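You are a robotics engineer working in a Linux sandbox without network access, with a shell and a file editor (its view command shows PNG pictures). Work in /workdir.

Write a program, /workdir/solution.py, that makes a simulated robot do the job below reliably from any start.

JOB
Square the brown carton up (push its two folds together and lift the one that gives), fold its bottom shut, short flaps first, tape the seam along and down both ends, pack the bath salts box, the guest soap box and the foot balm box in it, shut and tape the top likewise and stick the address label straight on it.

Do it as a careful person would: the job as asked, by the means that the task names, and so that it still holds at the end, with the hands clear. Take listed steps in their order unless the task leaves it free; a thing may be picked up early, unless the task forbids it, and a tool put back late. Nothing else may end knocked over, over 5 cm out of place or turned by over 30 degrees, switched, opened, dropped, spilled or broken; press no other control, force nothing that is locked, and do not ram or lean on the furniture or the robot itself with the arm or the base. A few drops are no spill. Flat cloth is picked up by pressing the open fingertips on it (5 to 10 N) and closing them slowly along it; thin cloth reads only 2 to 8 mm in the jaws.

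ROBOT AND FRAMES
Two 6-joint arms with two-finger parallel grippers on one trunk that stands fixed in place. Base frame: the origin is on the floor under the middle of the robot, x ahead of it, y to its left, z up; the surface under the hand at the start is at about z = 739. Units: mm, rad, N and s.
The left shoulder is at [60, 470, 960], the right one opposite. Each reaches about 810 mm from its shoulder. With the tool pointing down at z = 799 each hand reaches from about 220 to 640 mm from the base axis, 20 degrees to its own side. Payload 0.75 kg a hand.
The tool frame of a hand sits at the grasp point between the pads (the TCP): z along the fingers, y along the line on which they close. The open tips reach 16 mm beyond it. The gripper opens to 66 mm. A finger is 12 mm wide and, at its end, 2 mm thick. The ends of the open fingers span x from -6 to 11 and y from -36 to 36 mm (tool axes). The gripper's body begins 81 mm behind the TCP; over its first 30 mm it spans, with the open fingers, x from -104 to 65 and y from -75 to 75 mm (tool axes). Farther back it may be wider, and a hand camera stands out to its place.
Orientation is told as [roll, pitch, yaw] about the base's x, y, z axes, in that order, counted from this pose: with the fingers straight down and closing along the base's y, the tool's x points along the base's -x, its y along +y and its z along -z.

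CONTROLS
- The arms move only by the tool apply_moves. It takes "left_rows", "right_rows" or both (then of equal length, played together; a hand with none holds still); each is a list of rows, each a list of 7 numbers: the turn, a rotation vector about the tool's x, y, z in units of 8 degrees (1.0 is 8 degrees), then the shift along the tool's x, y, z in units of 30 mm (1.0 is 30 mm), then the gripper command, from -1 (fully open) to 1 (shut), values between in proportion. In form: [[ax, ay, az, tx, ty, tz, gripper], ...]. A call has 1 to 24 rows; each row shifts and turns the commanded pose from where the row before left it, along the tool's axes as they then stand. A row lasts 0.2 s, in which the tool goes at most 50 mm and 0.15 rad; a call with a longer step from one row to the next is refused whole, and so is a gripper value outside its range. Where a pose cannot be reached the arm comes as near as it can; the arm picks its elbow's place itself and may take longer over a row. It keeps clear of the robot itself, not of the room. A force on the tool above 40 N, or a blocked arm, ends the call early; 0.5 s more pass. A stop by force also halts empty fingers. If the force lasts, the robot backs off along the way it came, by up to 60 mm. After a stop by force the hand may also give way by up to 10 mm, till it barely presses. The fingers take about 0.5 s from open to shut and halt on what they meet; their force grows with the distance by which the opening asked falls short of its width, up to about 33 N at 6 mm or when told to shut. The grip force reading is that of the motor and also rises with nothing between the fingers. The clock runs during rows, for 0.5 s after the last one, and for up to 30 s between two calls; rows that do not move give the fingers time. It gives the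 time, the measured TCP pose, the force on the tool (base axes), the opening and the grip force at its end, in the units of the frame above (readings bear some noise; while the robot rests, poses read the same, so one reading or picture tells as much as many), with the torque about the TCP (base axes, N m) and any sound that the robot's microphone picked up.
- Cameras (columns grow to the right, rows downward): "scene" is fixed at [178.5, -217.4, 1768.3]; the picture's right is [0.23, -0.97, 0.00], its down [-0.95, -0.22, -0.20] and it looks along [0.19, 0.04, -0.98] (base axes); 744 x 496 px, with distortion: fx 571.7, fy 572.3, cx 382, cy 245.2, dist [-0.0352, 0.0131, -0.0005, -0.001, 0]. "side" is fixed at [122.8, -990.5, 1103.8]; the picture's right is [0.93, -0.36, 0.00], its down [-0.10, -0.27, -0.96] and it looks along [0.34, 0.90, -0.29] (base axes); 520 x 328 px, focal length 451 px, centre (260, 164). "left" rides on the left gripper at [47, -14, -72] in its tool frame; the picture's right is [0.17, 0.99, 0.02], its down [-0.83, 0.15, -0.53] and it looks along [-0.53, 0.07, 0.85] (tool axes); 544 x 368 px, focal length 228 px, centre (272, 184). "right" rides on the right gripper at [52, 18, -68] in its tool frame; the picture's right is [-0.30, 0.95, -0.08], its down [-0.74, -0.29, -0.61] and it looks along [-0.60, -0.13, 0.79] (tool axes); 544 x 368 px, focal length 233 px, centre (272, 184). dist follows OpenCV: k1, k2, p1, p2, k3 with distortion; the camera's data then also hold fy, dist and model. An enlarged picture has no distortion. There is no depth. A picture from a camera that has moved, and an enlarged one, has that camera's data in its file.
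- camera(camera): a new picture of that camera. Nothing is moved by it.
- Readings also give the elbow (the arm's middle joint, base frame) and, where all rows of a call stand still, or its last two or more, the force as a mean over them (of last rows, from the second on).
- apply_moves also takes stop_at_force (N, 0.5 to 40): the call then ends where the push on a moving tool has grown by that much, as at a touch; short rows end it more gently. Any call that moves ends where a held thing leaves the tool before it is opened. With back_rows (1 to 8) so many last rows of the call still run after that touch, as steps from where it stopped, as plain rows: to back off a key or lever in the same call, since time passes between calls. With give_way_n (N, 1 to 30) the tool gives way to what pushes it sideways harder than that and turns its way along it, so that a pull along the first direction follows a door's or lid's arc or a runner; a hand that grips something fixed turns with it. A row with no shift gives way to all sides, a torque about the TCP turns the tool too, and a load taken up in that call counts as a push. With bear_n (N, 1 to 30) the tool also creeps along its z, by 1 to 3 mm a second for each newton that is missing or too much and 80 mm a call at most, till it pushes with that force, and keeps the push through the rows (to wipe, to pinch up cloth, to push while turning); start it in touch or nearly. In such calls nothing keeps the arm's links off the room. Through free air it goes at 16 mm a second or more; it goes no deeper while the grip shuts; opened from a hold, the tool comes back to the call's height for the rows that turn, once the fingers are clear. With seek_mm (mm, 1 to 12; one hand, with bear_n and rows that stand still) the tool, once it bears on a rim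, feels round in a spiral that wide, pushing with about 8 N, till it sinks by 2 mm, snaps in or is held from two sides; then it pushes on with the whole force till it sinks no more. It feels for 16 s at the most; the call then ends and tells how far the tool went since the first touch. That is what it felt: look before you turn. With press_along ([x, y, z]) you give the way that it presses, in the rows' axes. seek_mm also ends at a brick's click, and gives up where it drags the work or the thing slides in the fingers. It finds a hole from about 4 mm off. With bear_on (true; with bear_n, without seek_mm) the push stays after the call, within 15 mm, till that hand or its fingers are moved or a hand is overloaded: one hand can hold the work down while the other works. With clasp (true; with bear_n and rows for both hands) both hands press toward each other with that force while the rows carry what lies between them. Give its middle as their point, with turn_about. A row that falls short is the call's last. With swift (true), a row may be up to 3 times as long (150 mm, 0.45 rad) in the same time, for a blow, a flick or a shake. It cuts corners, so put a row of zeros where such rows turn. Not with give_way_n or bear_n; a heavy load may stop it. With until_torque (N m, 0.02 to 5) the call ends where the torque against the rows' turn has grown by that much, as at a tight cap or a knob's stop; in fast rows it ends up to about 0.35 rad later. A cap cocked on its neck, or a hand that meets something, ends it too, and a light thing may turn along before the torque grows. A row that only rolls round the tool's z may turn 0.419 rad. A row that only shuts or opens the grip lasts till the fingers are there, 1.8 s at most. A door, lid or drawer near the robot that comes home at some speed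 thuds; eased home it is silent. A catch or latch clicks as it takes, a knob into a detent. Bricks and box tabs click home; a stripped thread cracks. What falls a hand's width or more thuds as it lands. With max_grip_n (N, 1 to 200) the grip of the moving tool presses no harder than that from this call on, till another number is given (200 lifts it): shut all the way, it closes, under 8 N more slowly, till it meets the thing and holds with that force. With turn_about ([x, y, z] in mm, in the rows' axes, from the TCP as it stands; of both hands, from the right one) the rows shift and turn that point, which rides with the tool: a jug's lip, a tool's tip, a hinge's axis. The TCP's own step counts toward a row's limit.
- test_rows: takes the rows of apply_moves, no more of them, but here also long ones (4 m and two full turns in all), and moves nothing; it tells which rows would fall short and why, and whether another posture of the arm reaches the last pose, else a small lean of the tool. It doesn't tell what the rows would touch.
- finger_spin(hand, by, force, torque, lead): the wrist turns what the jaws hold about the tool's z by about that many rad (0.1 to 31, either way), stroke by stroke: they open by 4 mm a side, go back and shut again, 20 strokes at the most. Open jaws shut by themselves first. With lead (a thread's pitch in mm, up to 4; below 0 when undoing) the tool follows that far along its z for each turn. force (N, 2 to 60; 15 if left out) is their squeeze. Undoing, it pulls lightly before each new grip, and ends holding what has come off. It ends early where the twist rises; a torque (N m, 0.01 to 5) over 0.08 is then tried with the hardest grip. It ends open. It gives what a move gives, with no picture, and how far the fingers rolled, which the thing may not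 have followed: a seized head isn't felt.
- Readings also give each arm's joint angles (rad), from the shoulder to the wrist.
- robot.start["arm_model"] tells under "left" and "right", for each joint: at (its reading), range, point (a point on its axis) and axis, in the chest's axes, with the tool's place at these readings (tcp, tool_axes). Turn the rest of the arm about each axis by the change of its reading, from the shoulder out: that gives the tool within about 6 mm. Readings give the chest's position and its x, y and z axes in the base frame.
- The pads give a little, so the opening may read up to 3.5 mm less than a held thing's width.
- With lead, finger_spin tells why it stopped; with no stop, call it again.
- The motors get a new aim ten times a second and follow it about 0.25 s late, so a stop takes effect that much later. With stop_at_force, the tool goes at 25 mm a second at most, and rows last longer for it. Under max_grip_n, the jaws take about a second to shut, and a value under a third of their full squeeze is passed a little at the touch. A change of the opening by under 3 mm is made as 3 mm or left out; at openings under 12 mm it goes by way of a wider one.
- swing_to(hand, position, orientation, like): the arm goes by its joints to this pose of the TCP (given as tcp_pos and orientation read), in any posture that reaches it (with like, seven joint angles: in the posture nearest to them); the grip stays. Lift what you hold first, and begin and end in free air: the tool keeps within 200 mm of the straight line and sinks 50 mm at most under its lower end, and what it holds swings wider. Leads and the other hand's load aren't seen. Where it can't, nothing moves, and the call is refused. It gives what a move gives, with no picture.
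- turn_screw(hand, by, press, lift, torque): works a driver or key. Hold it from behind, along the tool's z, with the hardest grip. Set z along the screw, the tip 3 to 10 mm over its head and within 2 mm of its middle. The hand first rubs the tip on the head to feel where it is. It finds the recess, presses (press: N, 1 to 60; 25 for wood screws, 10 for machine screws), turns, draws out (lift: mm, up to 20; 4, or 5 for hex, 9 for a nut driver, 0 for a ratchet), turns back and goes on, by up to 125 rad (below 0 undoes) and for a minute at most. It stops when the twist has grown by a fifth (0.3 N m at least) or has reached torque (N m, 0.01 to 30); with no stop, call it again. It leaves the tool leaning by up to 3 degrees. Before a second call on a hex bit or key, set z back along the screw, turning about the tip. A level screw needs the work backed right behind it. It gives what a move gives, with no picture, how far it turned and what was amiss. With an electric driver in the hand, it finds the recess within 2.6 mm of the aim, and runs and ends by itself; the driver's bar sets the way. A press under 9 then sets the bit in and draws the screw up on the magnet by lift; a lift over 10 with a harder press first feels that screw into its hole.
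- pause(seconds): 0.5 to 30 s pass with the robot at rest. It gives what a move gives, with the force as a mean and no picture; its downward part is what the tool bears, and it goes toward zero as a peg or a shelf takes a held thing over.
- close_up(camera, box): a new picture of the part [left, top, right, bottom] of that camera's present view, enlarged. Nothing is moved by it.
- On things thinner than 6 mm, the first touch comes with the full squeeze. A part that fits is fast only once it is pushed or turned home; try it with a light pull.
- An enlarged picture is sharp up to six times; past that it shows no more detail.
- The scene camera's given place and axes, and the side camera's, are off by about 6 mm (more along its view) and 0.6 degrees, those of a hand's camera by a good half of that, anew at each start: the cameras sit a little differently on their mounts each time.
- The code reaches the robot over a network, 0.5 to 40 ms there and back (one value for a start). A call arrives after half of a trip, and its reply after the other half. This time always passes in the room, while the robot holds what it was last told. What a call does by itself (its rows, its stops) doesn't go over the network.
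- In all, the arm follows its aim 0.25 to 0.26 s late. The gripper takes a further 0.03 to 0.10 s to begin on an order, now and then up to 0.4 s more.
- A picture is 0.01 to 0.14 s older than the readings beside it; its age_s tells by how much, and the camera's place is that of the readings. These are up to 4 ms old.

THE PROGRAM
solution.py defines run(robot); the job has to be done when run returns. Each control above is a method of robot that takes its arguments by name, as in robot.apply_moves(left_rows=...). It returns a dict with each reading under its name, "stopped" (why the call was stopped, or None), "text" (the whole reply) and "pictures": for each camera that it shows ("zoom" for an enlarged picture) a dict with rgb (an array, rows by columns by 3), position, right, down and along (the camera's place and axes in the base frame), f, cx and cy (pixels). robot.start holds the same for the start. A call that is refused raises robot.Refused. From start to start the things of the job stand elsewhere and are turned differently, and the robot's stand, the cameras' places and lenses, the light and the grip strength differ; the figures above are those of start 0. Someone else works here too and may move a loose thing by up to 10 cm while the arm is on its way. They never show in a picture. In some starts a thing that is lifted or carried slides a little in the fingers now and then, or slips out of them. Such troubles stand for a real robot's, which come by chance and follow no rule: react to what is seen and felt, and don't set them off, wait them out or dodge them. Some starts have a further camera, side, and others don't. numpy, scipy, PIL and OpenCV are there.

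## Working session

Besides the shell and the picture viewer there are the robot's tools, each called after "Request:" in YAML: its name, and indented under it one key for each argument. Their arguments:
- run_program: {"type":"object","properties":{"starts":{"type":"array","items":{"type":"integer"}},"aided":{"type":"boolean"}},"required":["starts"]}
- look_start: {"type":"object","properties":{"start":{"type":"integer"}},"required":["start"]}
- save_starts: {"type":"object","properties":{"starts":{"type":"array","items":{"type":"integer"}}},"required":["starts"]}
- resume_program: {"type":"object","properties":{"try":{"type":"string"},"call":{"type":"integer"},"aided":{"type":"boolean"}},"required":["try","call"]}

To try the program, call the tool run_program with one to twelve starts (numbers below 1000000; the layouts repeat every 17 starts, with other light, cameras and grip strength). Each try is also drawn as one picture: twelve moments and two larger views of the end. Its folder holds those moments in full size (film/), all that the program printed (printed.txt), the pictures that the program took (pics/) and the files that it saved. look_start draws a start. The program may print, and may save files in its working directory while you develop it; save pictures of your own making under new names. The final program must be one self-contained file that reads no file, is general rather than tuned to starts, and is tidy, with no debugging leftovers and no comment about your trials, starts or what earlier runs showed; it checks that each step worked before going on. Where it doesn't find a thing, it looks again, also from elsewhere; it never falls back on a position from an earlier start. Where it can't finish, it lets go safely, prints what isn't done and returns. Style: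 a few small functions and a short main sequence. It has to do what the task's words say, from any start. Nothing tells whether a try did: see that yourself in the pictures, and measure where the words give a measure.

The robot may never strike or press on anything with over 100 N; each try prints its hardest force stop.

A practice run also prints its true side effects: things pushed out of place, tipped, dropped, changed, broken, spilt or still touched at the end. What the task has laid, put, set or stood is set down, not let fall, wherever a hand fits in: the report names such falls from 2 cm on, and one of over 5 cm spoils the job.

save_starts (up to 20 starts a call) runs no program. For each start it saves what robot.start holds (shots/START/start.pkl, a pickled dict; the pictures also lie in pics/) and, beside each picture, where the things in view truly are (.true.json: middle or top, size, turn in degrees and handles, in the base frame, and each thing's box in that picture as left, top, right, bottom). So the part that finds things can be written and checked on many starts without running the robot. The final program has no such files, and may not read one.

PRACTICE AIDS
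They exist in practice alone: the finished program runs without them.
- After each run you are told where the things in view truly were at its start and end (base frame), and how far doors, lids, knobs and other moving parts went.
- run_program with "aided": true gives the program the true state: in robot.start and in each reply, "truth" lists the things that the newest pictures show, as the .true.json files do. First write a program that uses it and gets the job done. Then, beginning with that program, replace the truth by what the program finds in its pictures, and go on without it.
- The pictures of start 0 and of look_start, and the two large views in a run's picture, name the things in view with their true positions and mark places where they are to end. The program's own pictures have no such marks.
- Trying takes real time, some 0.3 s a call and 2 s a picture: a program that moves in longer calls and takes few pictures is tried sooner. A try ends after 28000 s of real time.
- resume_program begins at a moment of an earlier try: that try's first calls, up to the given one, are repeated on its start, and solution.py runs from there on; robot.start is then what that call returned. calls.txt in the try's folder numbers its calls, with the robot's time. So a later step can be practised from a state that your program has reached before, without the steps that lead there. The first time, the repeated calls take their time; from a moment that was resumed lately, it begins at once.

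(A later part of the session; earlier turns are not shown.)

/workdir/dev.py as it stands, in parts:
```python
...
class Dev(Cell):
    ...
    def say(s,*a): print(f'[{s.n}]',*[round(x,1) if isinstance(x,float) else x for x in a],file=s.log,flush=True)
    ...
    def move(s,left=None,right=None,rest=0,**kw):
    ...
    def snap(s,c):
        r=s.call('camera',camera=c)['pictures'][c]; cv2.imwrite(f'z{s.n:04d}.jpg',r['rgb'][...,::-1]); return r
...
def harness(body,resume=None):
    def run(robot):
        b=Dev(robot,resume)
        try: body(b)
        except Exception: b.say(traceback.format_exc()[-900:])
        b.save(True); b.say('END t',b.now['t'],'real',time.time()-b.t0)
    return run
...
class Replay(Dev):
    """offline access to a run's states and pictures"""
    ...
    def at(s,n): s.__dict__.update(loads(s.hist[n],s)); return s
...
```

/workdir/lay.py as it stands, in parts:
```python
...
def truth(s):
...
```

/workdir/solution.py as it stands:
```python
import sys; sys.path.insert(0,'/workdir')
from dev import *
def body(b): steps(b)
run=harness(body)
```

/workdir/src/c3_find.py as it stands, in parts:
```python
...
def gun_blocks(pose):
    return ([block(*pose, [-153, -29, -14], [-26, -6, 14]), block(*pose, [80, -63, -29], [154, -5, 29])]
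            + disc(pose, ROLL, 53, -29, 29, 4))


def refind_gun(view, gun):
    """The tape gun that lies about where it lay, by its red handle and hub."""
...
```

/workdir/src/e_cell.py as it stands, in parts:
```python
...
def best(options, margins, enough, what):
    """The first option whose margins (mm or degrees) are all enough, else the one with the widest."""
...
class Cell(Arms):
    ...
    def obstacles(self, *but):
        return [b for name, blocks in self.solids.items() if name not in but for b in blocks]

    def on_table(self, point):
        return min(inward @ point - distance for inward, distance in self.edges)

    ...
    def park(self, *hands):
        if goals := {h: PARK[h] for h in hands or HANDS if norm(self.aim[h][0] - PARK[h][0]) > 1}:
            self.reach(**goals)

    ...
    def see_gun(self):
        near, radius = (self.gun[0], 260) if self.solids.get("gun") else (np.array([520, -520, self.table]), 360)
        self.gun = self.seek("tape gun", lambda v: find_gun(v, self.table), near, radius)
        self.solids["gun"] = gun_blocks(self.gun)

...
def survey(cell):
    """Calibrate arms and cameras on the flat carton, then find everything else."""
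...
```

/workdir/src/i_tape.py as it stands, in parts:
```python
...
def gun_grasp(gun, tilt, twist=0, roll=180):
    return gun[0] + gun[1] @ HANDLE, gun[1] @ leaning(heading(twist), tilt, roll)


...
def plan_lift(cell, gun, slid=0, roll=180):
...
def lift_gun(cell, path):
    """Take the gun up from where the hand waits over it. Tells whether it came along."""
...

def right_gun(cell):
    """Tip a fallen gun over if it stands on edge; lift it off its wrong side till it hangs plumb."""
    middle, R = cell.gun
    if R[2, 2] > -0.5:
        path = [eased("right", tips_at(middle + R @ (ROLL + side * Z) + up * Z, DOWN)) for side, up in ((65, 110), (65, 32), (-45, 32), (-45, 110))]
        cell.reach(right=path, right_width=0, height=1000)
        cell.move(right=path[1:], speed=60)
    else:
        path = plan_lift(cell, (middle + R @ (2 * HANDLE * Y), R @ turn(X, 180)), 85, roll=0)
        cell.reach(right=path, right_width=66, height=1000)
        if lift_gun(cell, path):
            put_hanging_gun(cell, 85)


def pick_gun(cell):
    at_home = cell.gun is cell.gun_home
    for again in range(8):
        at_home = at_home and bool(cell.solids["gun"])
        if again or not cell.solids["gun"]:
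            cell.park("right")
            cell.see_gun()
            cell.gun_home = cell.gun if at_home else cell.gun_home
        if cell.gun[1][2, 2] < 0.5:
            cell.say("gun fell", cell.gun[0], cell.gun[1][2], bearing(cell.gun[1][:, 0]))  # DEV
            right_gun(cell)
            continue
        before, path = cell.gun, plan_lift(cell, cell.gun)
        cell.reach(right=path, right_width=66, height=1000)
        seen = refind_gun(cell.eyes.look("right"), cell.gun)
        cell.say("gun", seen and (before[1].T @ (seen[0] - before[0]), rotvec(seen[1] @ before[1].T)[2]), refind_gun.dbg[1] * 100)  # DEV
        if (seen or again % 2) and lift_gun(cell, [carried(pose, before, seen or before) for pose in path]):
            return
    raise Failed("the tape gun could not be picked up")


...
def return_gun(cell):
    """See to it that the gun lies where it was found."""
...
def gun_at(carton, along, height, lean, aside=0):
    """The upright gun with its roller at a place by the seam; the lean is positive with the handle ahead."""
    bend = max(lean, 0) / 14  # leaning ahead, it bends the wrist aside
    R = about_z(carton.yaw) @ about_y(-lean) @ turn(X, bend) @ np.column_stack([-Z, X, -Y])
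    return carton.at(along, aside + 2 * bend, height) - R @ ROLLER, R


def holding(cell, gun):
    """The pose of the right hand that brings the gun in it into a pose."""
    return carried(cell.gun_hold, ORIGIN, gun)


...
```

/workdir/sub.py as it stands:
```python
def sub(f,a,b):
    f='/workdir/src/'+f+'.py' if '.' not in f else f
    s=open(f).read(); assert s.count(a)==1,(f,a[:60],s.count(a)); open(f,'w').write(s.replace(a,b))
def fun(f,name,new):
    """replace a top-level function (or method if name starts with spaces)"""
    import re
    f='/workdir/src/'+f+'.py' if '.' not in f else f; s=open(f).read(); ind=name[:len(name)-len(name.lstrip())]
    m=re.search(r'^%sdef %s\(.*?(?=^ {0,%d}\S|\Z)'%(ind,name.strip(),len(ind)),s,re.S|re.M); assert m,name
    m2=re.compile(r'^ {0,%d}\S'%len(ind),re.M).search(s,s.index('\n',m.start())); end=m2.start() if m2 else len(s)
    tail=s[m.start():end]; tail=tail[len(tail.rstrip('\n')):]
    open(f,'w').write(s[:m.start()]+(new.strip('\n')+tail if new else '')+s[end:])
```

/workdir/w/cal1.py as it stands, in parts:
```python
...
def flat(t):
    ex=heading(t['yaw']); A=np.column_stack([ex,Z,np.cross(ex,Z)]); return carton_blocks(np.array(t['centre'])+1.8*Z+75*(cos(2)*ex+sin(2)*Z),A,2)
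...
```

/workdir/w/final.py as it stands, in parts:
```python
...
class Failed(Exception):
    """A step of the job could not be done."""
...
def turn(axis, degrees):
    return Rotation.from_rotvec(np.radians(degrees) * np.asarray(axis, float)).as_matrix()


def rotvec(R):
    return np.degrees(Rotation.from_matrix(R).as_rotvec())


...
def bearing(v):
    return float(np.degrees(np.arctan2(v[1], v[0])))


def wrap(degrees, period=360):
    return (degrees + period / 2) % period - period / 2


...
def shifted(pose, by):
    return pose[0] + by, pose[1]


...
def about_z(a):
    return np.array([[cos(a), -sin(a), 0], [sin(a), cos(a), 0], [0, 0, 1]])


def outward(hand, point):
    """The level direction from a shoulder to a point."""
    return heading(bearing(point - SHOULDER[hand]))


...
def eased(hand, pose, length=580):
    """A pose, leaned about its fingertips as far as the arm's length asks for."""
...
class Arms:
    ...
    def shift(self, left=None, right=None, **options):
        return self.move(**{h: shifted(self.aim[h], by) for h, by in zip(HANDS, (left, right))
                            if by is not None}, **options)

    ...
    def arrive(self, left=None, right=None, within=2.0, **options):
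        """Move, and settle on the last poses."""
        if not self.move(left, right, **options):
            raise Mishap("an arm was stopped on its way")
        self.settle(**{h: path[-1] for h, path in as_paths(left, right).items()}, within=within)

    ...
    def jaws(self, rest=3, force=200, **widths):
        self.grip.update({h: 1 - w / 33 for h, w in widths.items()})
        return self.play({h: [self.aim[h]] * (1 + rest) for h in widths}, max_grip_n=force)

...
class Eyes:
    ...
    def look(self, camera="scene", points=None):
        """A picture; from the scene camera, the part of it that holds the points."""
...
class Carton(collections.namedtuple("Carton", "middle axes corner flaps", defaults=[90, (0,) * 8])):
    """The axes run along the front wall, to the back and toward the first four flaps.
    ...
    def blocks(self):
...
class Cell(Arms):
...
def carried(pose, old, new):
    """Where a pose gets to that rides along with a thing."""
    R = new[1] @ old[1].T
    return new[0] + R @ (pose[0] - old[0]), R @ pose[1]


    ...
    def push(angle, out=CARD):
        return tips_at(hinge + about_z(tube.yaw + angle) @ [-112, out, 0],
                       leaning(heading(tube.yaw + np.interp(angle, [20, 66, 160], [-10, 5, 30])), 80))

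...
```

View /workdir/w/a.png

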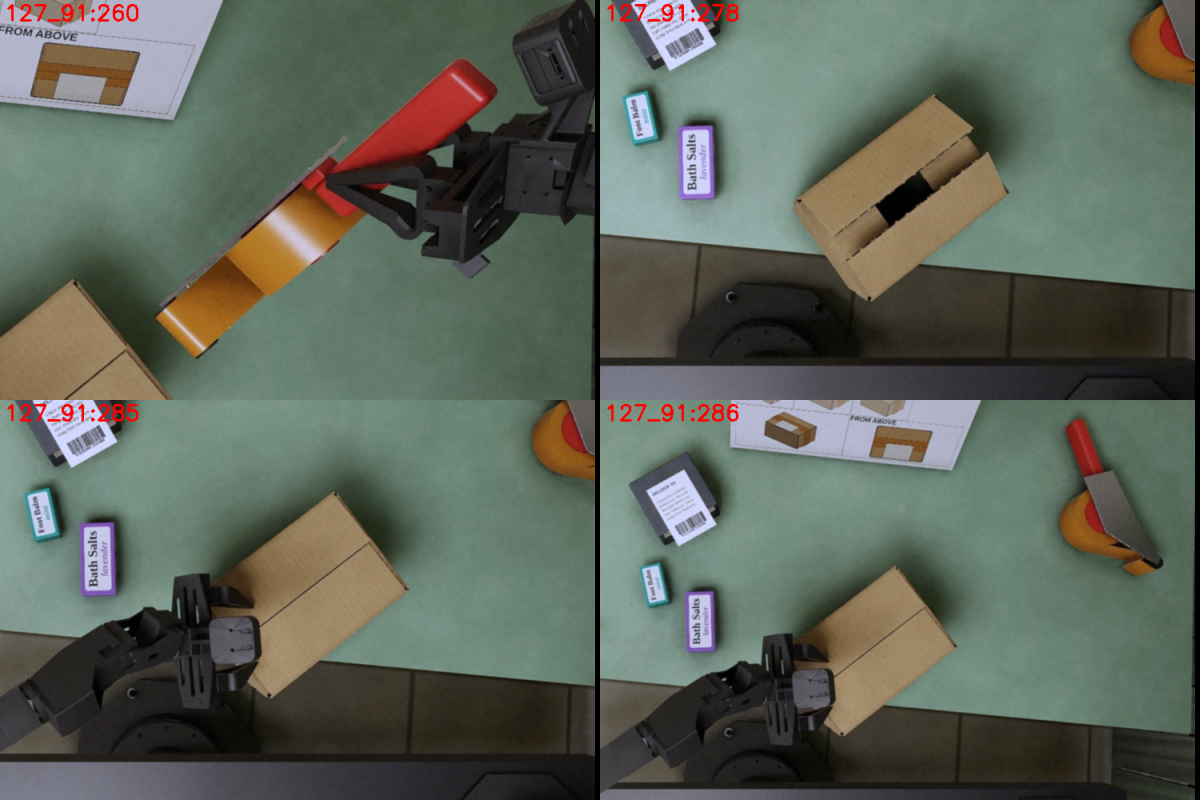

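```bash
cd /workdir && sed -n 1,195p src/a1_geom.py; cat rs.sh rm.py
```

```text
import collections
import contextlib
import itertools
import re

import cv2
import numpy as np
from scipy import ndimage, optimize
from scipy.spatial.transform import Rotation

X, Y, Z = np.eye(3)
HANDS = ("left", "right")


class Failed(Exception):
    """A step of the job could not be done."""


class NoRoom(Failed):
    """No way was found to do something."""


class Unseen(Failed):
    """No camera shows a thing."""


class Mishap(Failed):
    """A step went wrong, but may be begun anew."""


# ---------------------------------------------------------------- geometry (mm, degrees)

def turn(axis, degrees):
    return Rotation.from_rotvec(np.radians(degrees) * np.asarray(axis, float)).as_matrix()


def rotvec(R):
    return np.degrees(Rotation.from_matrix(R).as_rotvec())


def norm(v):
    return float(np.linalg.norm(v))


def unit(v):
    return np.asarray(v, float) / norm(v)


def sin(degrees):
    return np.sin(np.radians(degrees))


def cos(degrees):
    return np.cos(np.radians(degrees))


def heading(degrees):
    return np.array([cos(degrees), sin(degrees), 0.0])


def bearing(v):
    return float(np.degrees(np.arctan2(v[1], v[0])))


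def wrap(degrees, period=360):
    return (degrees + period / 2) % period - period / 2


def leaning(toward, tilt, roll=0):
    """Tool axes with the fingers tilted from straight down toward a level direction."""
    z = sin(tilt) * toward - cos(tilt) * Z
    x = -cos(tilt) * toward - sin(tilt) * Z
    return np.column_stack([x, np.cross(z, x), z]) @ turn(Z, roll)


def tips_at(point, R):
    """The tool pose that puts the fingertips on a point."""
    return np.asarray(point, float) - R @ TIP, R


def tips_of(pose):
    return pose[0] + pose[1] @ TIP


def shifted(pose, by):
    return pose[0] + by, pose[1]


def between(a, b, t):
    return a[0] + t * (b[0] - a[0]), a[1] @ turn(rotvec(a[1].T @ b[1]), t)


# ---------------------------------------------------------------- the arms' kinematics

TIP = np.array([2.5, 0, 16])
SHOULDER = {"left": np.array([60.0, 470, 960]), "right": np.array([60.0, -470, 960])}
LIMITS = np.array([[-175, 175], [-104, 70], [2, 178], [-175, 175], [-105, 126], [-175, 175]])


def about_y(a):
    return np.array([[cos(a), 0, sin(a)], [0, 1, 0], [-sin(a), 0, cos(a)]])


def about_z(a):
    return np.array([[cos(a), -sin(a), 0], [sin(a), cos(a), 0], [0, 0, 1]])


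def outward(hand, point):
    """The level direction from a shoulder to a point."""
    return heading(bearing(point - SHOULDER[hand]))


def forward(hand, q):
    upper = about_z(q[0]) @ about_y(q[1])
    lower = upper @ about_y(q[2])
    R = lower @ about_z(q[3]) @ about_y(q[4]) @ about_z(q[5])
    return SHOULDER[hand] + upper @ [60, 0, 300] + 300 * lower[:, 2] + 200 * R[:, 2], R


def postures(hand, pose):
    """Both sets of joint angles that give a tool pose; none where it is too far."""
    d = pose[0] - 200 * pose[1][:, 2] - SHOULDER[hand]
    upper, crook = np.hypot(60, 300), bearing([300, 60])
    if norm(d) > 598:
        return []
    bend = np.degrees(np.arccos(max(-1, (d @ d - upper ** 2 - 300 ** 2) / (600 * upper))))
    lift = bearing([d[2], norm(d[:2])]) - bearing([upper + 300 * cos(bend), 300 * sin(bend)]) - crook
    M = (about_z(bearing(d)) @ about_y(lift + bend + crook)).T @ pose[1]
    nod = np.degrees(np.arccos(np.clip(M[2, 2], -1, 1)))
    return [np.array([bearing(d), lift, bend + crook, bearing(s * M[:2, 2]), s * nod,
                      bearing([-s * M[2, 0], s * M[2, 1]])]) for s in (1, -1)]


def stretch(hand, pose):
    """How far the wrist is from the shoulder."""
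    return norm(pose[0] - 200 * pose[1][:, 2] - SHOULDER[hand])


def eased(hand, pose, length=580):
    """A pose, leaned about its fingertips as far as the arm's length asks for."""
    for tilt in range(0, 70, 2):
        leaned = tips_at(tips_of(pose), turn(np.cross(outward(hand, pose[0]), Z), tilt) @ pose[1])
        if stretch(hand, leaned) < length:
            break
    return leaned


def nearest(hand, pose, q):
    """The joint angles for a pose that lie nearest to q; None where it is too far."""
    return min((q + wrap(o - q) for o in postures(hand, pose)), key=lambda o: norm(o - q), default=None)


def nudged(hand, pose, q, by):
    """Where a pose that rides on the hand gets to when the joints turn on from q."""
    (p0, R0), (p1, R1) = forward(hand, q), forward(hand, q + by)
    return p1 + R1 @ R0.T @ (pose[0] - p0), R1 @ R0.T @ pose[1]


def leeway(q):
    """Degrees left to the nearest joint limit, or to a wrist too straight to steer."""
    return float(min(*(q - LIMITS[:, 0]), *(LIMITS[:, 1] - q), abs(q[4]) - 12))


def follow(hand, q, path):
    """The joint angles at the end of a path begun at q, and the least leeway on it."""
    least, a = leeway(q), forward(hand, q)
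    for b in path:
        n = int(max(norm(b[0] - a[0]) / 20, norm(rotvec(a[1].T @ b[1])) / 6)) + 1
        for k in range(1, n + 1):
            q = nearest(hand, between(a, b, k / n), q)
            if q is None:
                return q, -180
            least = min(least, leeway(q))
        a = b
    return q, least


def best_posture(hand, path):
    """The posture in which to begin a path, and the leeway that it keeps."""
    rated = [(q, follow(hand, q, path[1:])[1]) for q in postures(hand, path[0])]
    return max(rated, key=lambda r: min(r[1], 25) - abs(r[0][3]) / 30, default=(None, -180))


def place_with_wrist(hand, q, point):
    """Joint angles that bring the tool to a point with the wrist joints as in q."""
    q = q.copy()
    for _ in range(8):
        p = forward(hand, q)[0]
        if norm(point - p) < 0.1:
            break
        J = np.column_stack([forward(hand, q + e)[0] - p for e in 0.1 * np.eye(6)[:3]]) * 10
        q[:3] += np.clip(np.linalg.solve(J.T @ J + 0.01 * np.eye(3), J.T @ (point - p)), -10, 10)
        q[2] = np.clip(q[2], 30, 170)
    return q

#!/bin/bash
# rs.sh rundir call 'body code' : write a resuming solution.py
printf "import sys; sys.path.insert(0,'/workdir')\nfrom dev import *\ndef body(b):\n    b.quiet=1; b.tracing=0\n    $3\nrun=harness(body,('$1',$2))\n" > /workdir/solution.py
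"""rm.py 'code' dir:call ... : solution.py that resumes at any of these moments"""
import sys
open('/workdir/solution.py','w').write("import sys; sys.path.insert(0,'/workdir')\nfrom dev import *\ndef body(b):\n    b.quiet=1; b.tracing=0\n    %s\nrun=multi(%s)\n"%(sys.argv[1],','.join("('%s',%s,body)"%tuple(a.split(':')) for a in sys.argv[2:])))
```

```bash
cd /workdir && cat dev.py | sed -n 1,175p; cat src/c2_carton.py
```

```text
"""development harness: loads src/*.py into this namespace, logs, saves state for resume"""
import glob, pickle, time, traceback, os
for f in sorted(glob.glob('/workdir/src/*.py')): exec(compile(open(f).read(),f,'exec'))
np.set_printoptions(precision=1,suppress=True,linewidth=200)
from lib0 import project as proj0
import io
def dumps(d,me):
    class P(pickle.Pickler):
        def persistent_id(_,o): return 'me' if o is me else None
    f=io.BytesIO(); P(f).dump(d); return f.getvalue()
def loads(x,me):
    class U(pickle.Unpickler):
        def persistent_load(_,i): return me
    return U(io.BytesIO(x)).load()
def _vs(v): return {**{k:x for k,x in v.__dict__.items() if k not in('rgb','hue','vivid','bright','hiding')},'shape':v.hue.shape}
def _vl(v,d): v.__dict__.update(d); v.hue=np.broadcast_to(0,d['shape'])
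View.__getstate__,View.__setstate__=_vs,_vl
class Dev(Cell):
    def __init__(s,robot,resume=None):
        s.n=0; s.hist={}; s.log=open('log.txt','w'); s.v={}; s.truth={}; s.t0=time.time()
        if resume:
            s.robot=robot
            s.hist={k:v for k,v in pickle.load(open(f'/workdir/runs/{resume[0]}/hist.pkl','rb')).items() if k<=resume[1]}
            s.n=resume[1]; s.rising={h:0 for h in HANDS}; s.__dict__.update(loads(s.hist[s.n],s))
            s.__dict__.setdefault('edges',[(X,176),(-Y,-380)])
            if 'push' not in s.__dict__: s.push={h:Z*s.__dict__.get('load',{h:0})[h] for h in HANDS}
        else:
            Cell.__init__(s,robot); s.cams={c:{**p,'rgb':p['rgb'][:,:,:0]} for c,p in s.now['pictures'].items()}; s.note(s.now)
    def say(s,*a): print(f'[{s.n}]',*[round(x,1) if isinstance(x,float) else x for x in a],file=s.log,flush=True)
    def note(s,r):
        for t in r.get('truth',[]): s.truth[t['name'].replace('brown carton ','')]={**t,'n':s.n}
    def save(s,disk=False):
        d={k:v for k,v in s.__dict__.items() if k not in('robot','hist','log','t0','say','trace')}; d['now']={k:v for k,v in s.now.items() if k not in('pictures','truth','text')}
        s.hist[s.n]=dumps(d,s)
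        if disk: pickle.dump(s.hist,open('hist.pkl','wb'))
    def call(s,name,**kw):
        s.save(); s.n+=1
        r=Arms.call(s,name,**kw); s.note(r)
        if name in('camera','close_up'):
            pic=list(r['pictures'].values())[0]; pickle.dump(pic,open(f'p{s.n:04d}.pkl','wb'))
        if name=='apply_moves':
            extra=[l for l in r['text'].split('\n') if not l.startswith(('left_','right_','chest','t:','right joints allow','left joints allow','stops so far'))]
            if r['stopped'] or extra: s.say('STOP',extra)
        return r
    def move(s,left=None,right=None,rest=0,**kw):
        f=s.__dict__.pop('trace',None)
        if not f or not s.truth or not getattr(s,'tracing',1): return Arms.move(s,left,right,rest=rest,**kw)
        P=as_paths(left,right); N=max(map(len,P.values()))
        for i in range(N):
            ok=Arms.move(s,**{h:p[min(i,len(p)-1)] for h,p in P.items()},rest=rest*(i==N-1),**kw)
            try: s.angles(*f(i))
            except KeyError: s.angles()
            if not ok: return False
        return True
    def show(s,*hs):
        for h in hs or HANDS:
            p,R=s.pose(h); c=s.aim[h]
            s.say(h[0],'tips',s.tips(h),'e',p-c[0],'F',s.now[h+'_force'],'w',s.width(h))
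    def zoom(s,c,P,half):
        pic=s.cams[c]; u,v=proj0(pic,P)[0]; H,W=pic['rgb'].shape[:2]
        d=min(half*pic['f']/((np.array(P)-pic['position'])@pic['along']),W/2); a=d*H/W
        u=np.clip(u,d,W-d); v=np.clip(v,a,H-a)
        r=s.call('close_up',camera=c,box=[int(u-d),int(v-a),int(u+d),int(v+a)])['pictures']['zoom']
        cv2.imwrite(f'z{s.n:04d}.jpg',r['rgb'][...,::-1]); return r
    def snap(s,c):
        r=s.call('camera',camera=c)['pictures'][c]; cv2.imwrite(f'z{s.n:04d}.jpg',r['rgb'][...,::-1]); return r
    def angles(s,*pre):
        f=s.truth.get('brown carton',{})
        s.say(*pre,' '.join(f"{''.join(w[0] for w in k.split())}={t['now']:.0f}" for k,t in sorted(s.truth.items()) if 'now' in t and t['n']==s.n and abs(t['now'])>=1.5 and not(getattr(s,'quiet',0) and abs(t['now']-90)<3.5)),
              '|',*s.fresh([f.get(k) for k in('centre','yaw','tilt')]) if f.get('n')==s.n else '')
    def fresh(s,v):
        o=getattr(s,'lastc',None); w=np.r_[v[0],v[1],v[2] or 0]
        if o is not None and np.abs(o-w).max()<1.5: return ''
        s.lastc=w; return [w]
def harness(body,resume=None):
    def run(robot):
        b=Dev(robot,resume)
        try: body(b)
        except Exception: b.say(traceback.format_exc()[-900:])
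        b.save(True); b.say('END t',b.now['t'],'real',time.time()-b.t0)
    return run
STEPS=[survey,square_up,seal,turn_over,pack,seal,stick_label,return_gun]
def steps(b,first=0,last=8):
    b.quiet=1; b.tracing=0
    for i in range(max(first,b.n>0),last): STEPS[i](b); b.park(); b.say('== done',i,STEPS[i].__name__,np.r_[b.workplace.middle[:2],b.workplace.yaw] if i in(1,3) else '')
def tcarton(b):
    """true frame: centre, ex, n (front->back normal), up (toward bottom flaps), theta"""
    P={k:np.array(b.truth[k]['centre']) for k in('brown carton','back wall','left wall','right wall') if k in b.truth}
    if len(P)<3: return 0*Z,X,Y,Z,0
    if 'brown carton' in P and 'back wall' in P: C=(P['brown carton']+P['back wall'])/2
    else: C=(P['left wall']+P['right wall'])/2
    ex=unit(C-P['left wall'] if 'left wall' in P else P['right wall']-C); w=unit(P['back wall']-C if 'back wall' in P else C-P['brown carton'])
    up=unit(np.cross(ex,w)); return C,ex,np.cross(up,ex),up,0
def hgap(b,L=None,R=None):
    L=L or b.aim['left']; R=R or b.aim['right']
    return round(gaps(body_blocks('left',L)+finger_blocks(L,33*(1-b.grip['left'])),body_blocks('right',R)+finger_blocks(R,33*(1-b.grip['right']))).min())
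class Replay(Dev):
    """offline access to a run's states and pictures"""
    def __init__(s,d):
        s.d=d if '/' in d else '/workdir/runs/'+d; s.hist=pickle.load(open(s.d+'/hist.pkl','rb')); s.pics=sorted(int(f[-8:-4]) for f in glob.glob(s.d+'/p[0-9]*.pkl'))
    def at(s,n): s.__dict__.update(loads(s.hist[n],s)); return s
    def call(s,name,**kw):
        p=pickle.load(open(f'{s.d}/p{s.n:04d}.pkl','rb')); return {'pictures':{kw['camera']:p,'zoom':p}}
    def view(s,E,n):
        off=s.__dict__.get('offsets'); s.at(n); s.offsets=off or s.offsets; p=s.call(0,camera='x')['pictures']['x']; w=E.whole
        c='scene' if p['position'][2]>1500 else min(HANDS,key=lambda h:norm(s.pose(h)[0]-p['position']))
        v=E.look(c); E.whole=w or E.whole; return v
def draw(v,blocks,im=None,col=(255,0,0),pose=None):
    im=((v.rgb*1.15).clip(0,1)*255).astype(np.uint8)[...,::-1].copy() if im is None else im; pose=pose or v.pose
    if not blocks: return im
    r=rims(blocks,pose[0],4); P=placed(blocks,r[:,0].astype(int),r[:,1:4])
    for p in v.pixels(P[depths(blocks,pose[0],P)>-1],pose).round().astype(int):
        if 0<=p[0]<im.shape[1] and 0<=p[1]<im.shape[0]: im[p[1],p[0]]=col
    return im
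def sheet(ims,cols,w,h=None,f='/workdir/w/a.png'):
    h=h or w*2//3; out=np.zeros((h*((len(ims)-1)//cols+1),w*cols,3),np.uint8)
    for i,m in enumerate(ims):
        k=min(w/m.shape[1],h/m.shape[0]); m=cv2.resize(m,(int(m.shape[1]*k),int(m.shape[0]*k)),interpolation=cv2.INTER_AREA if k<1 else cv2.INTER_CUBIC); out[i//cols*h:,i%cols*w:][:m.shape[0],:m.shape[1]]=m
    cv2.imwrite(f,out)
def tgun(b):
    t=b.truth['red tape gun']; c=np.array(t['centre']); d=unit(c-t['handles'][0]); y=-b.pose('right')[1][:,1]
    z=unit(np.cross(d,y)); return c,np.column_stack([d,np.cross(z,d),z])@about_z(-10.2)
def getview(r,n,cam='scene'):
    r.at(n-1); E=r.eyes; r.n=n; E.arms=r; w=E.whole; v=E.look(cam); E.whole=w; return v
def multi(*cases):
    """cases: (rundir, call, body); picks the one whose recorded time matches"""
    def run(robot):
        d,n,body=min(cases,key=lambda c:(lambda r:abs(r.now['t']-robot.start['t'])+norm(np.subtract(r.now['right_tcp_pos'],robot.start.get('right_tcp_pos',r.now['right_tcp_pos']))))(Replay(c[0]).at(c[1])))
        harness(body,(d,n))(robot)
    return run


# ---------------------------------------------------------------- the carton

LONG, WIDE, CARD, FLAP = 220, 150, 3.6, 76.5
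HALF_HEIGHT = 50.6, 46.7
BROWN = 38, 28, 0.16, 0.62, 0.12


class Carton(collections.namedtuple("Carton", "middle axes corner flaps", defaults=[90, (0,) * 8])):
    """The axes run along the front wall, to the back and toward the first four flaps.
    Walls and flaps go in the order front, right, back, left."""

    @property
    def yaw(self):
        return bearing(self.axes[:, 0])

    def at(self, *place):
        return self.middle + self.axes @ place

    def blocks(self):
        blocks, side = [], about_z(self.corner) @ X
        for i, (along, at) in enumerate(((X, -side * WIDE), (side, X * LONG), (-X, side * WIDE), (-side, -X * LONG))):
            R = self.axes @ np.array([[along[0], -along[1], 0], [along[1], along[0], 0], Z])
            c = self.at(*at / 2) - R[:, 1] * CARD / 2
            half, height = (LONG, WIDE)[i % 2] / 2, HALF_HEIGHT[i % 2]
            blocks.append((c, R, np.array([half, CARD / 2, height])))
            for end, angle in (1, self.flaps[i]), (-1, self.flaps[i + 4]):
                F = R @ np.array([X, [0, cos(angle), end * sin(angle)], [0, -end * sin(angle), cos(angle)]])
                blocks.append((c + end * (height * R[:, 2] + FLAP / 2 * F[:, 2]), F,
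                               np.array([half - CARD, CARD / 2, FLAP / 2])))
        return blocks


def lying(x, y, table, yaw, corner=2):
    """The carton on its front wall, whose middle is at x, y."""
    ex = heading(yaw)
    middle = np.array([x, y, table + CARD]) + WIDE / 2 * (cos(corner) * ex + sin(corner) * Z)
    return Carton(middle, np.column_stack([ex, Z, np.cross(ex, Z)]), corner)
```

```bash
cd /workdir && export OMP_NUM_THREADS=1 && cp -r src w/src_127 && python3 - <<'E'
from sub import *
sub('i_tape','''def right_gun(cell):''','''def face_up(gun):
    """A gun on its right side whose handle lies where this one's does."""
    middle, R = gun
    return gun if R[2, 2] > 0 else (middle + R @ (2 * HANDLE * Y), R @ turn(X, 180))


def drag_gun(cell):
    """Draw a fallen gun to a free place by its handle, and swing its nose away from the robot."""
    gun, others = face_up(cell.gun), cell.obstacles("gun") + (cell.carton.blocks() if cell.carton else [])

    def path(share, y, x, roll):
        spot, grasp = np.array([x, y, gun[0][2]]), shifted(gun_grasp(gun, 0, 0, roll), -12 * gun[1][:, 0])
        swivel = share * wrap(bearing(outward("right", spot)) - bearing(gun[1][:, 0]))
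        way = [eased("right", grasp)] + [(spot, about_z(angle) @ grasp[1]) for angle in np.linspace(0, swivel, 5)]
        return [shifted(way[0], 70 * Z), *way, shifted(way[-1], 70 * Z)]

    def margins(way):
        yield cell.on_table(way[2][0]) - 120
        yield from cell.margins("right", way, others)
        yield from (gap(gun_blocks(carried(shifted(cell.gun, way[2][0] - way[1][0]), way[2], pose)), others) for pose in way[2:-1])

    way = best(itertools.starmap(path, itertools.product((1, 0.5), (-550, -620, -490), (490, 540, 440), (0, 180))), margins, 8, "turn the tape gun")
    cell.reach(right=way, right_width=66, height=1000)
    cell.arrive(right=way[1], speed=80)
    cell.jaws(right=0, force=12, rest=5)
    cell.move(right=way[2], speed=80)
    cell.jaws(right=0)
    cell.move(right=way[3:-1], speed=80)
    cell.jaws(right=66)
    cell.move(right=way[-1])


def right_gun(cell):''')
sub('i_tape','plan_lift(cell, (middle + R @ (2 * HANDLE * Y), R @ turn(X, 180)), 85, roll=0)','plan_lift(cell, face_up(cell.gun), 85, roll=0)')
fun('i_tape','pick_gun','''def grasp_gun(cell, unconfirmed):
    """Lift the gun that lies on its right side, once the hand's camera has confirmed its place. Tells whether it came along."""
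    before, path = cell.gun, plan_lift(cell, cell.gun)
    cell.reach(right=path, right_width=66, height=1000)
    seen = refind_gun(cell.eyes.look("right"), cell.gun)
    cell.say("gun", seen and (before[1].T @ (seen[0] - before[0]), rotvec(seen[1] @ before[1].T)[2]), refind_gun.dbg[1] * 100)  # DEV
    return (seen or unconfirmed) and lift_gun(cell, [carried(pose, before, seen or before) for pose in path])


def pick_gun(cell):
    at_home = cell.gun is cell.gun_home
    for again in range(10):
        at_home = at_home and bool(cell.solids["gun"])
        if again or not cell.solids["gun"]:
            cell.park("right")
            cell.see_gun()
            cell.gun_home = cell.gun if at_home else cell.gun_home
            cell.say("gun fell", cell.gun[0], cell.gun[1][2], bearing(cell.gun[1][:, 0]), *map(cell.truth.get("red tape gun", {}).get, ("centre", "yaw", "tilt")))  # DEV
        try:
            if cell.gun[1][2, 2] < 0.5:
                right_gun(cell)
            elif grasp_gun(cell, unconfirmed=again % 2):
                return
        except NoRoom:
            cell.say("drag")  # DEV
            drag_gun(cell)
    raise Failed("the tape gun could not be picked up")
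''')
E
cat > w/drop.py <<'E'
import sys; sys.path.insert(0,'/workdir')
from dev import *
def body(b):
    b.quiet=1; b.tracing=0
    survey(b); b.park()
    k=int(abs(b.robot.start['right_force'][0])*10+abs(b.flat[0])*7+abs(b.flat[1])*13)%4
    pick_gun(b)
    c=Carton(np.array([410,-170,b.table+128]),about_z(-50))
    P=[holding(b,gun_at(c,*s)) for s in READY+DABS[:1]]
    b.reach(right=P,height=1080)
    if k==1: b.move(right=P[1:])
    if k==2: b.move(right=shifted(P[0],[-40,-100,0]))
    if k==3: b.reach(right=plan_lift(b,b.gun,6)[::-1],height=1080)
    b.say('drop case',k); b.jaws(right=66); b.push['right']=0*Z
    b.shift(right=70*Z); b.park()
    b.snap('scene')
    return_gun(b); b.say('== done')
run=harness(body)
E
python3 - <<'E'
from dev import *
r=Replay('127_start91').at(286); r.say=print
print(r.gun)
class Stop(Exception): pass
def reach(right=None,**k):
    for p in right: print(p[0],p[1][:,2],bearing(p[1][:,1]))
    raise Stop
r.reach=reach
t=time.time()
try: drag_gun(r)
except Stop: print(time.time()-t)
E
cp w/drop.py solution.py
```

```text
(array([ 692.9, -599.8,  776.8]), array([[-1. , -0.3, -0. ],
       [-0.3,  1. ,  0. ],
       [ 0. ,  0. , -1. ]]))
[ 744.8 -597.5  839.5] [ 0.6 -0.1 -0.8] -76.90652615334162
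[ 744.8 -597.5  769.5] [ 0.6 -0.1 -0.8] -76.90652615334162
[ 490.  -550.   776.8] [-0.  0. -1.] -72.13091331805546
[ 490.  -550.   776.8] [-0.  0. -1.] -34.23298092069865
[ 490.  -550.   776.8] [-0. -0. -1.] 3.6649514766581532
[ 490.  -550.   776.8] [-0. -0. -1.] 41.562883874014965
[ 490.  -550.   776.8] [-0. -0. -1.] 79.46081627137177
[ 490.  -550.   846.8] [-0. -0. -1.] 79.46081627137177
0.022092580795288086
```

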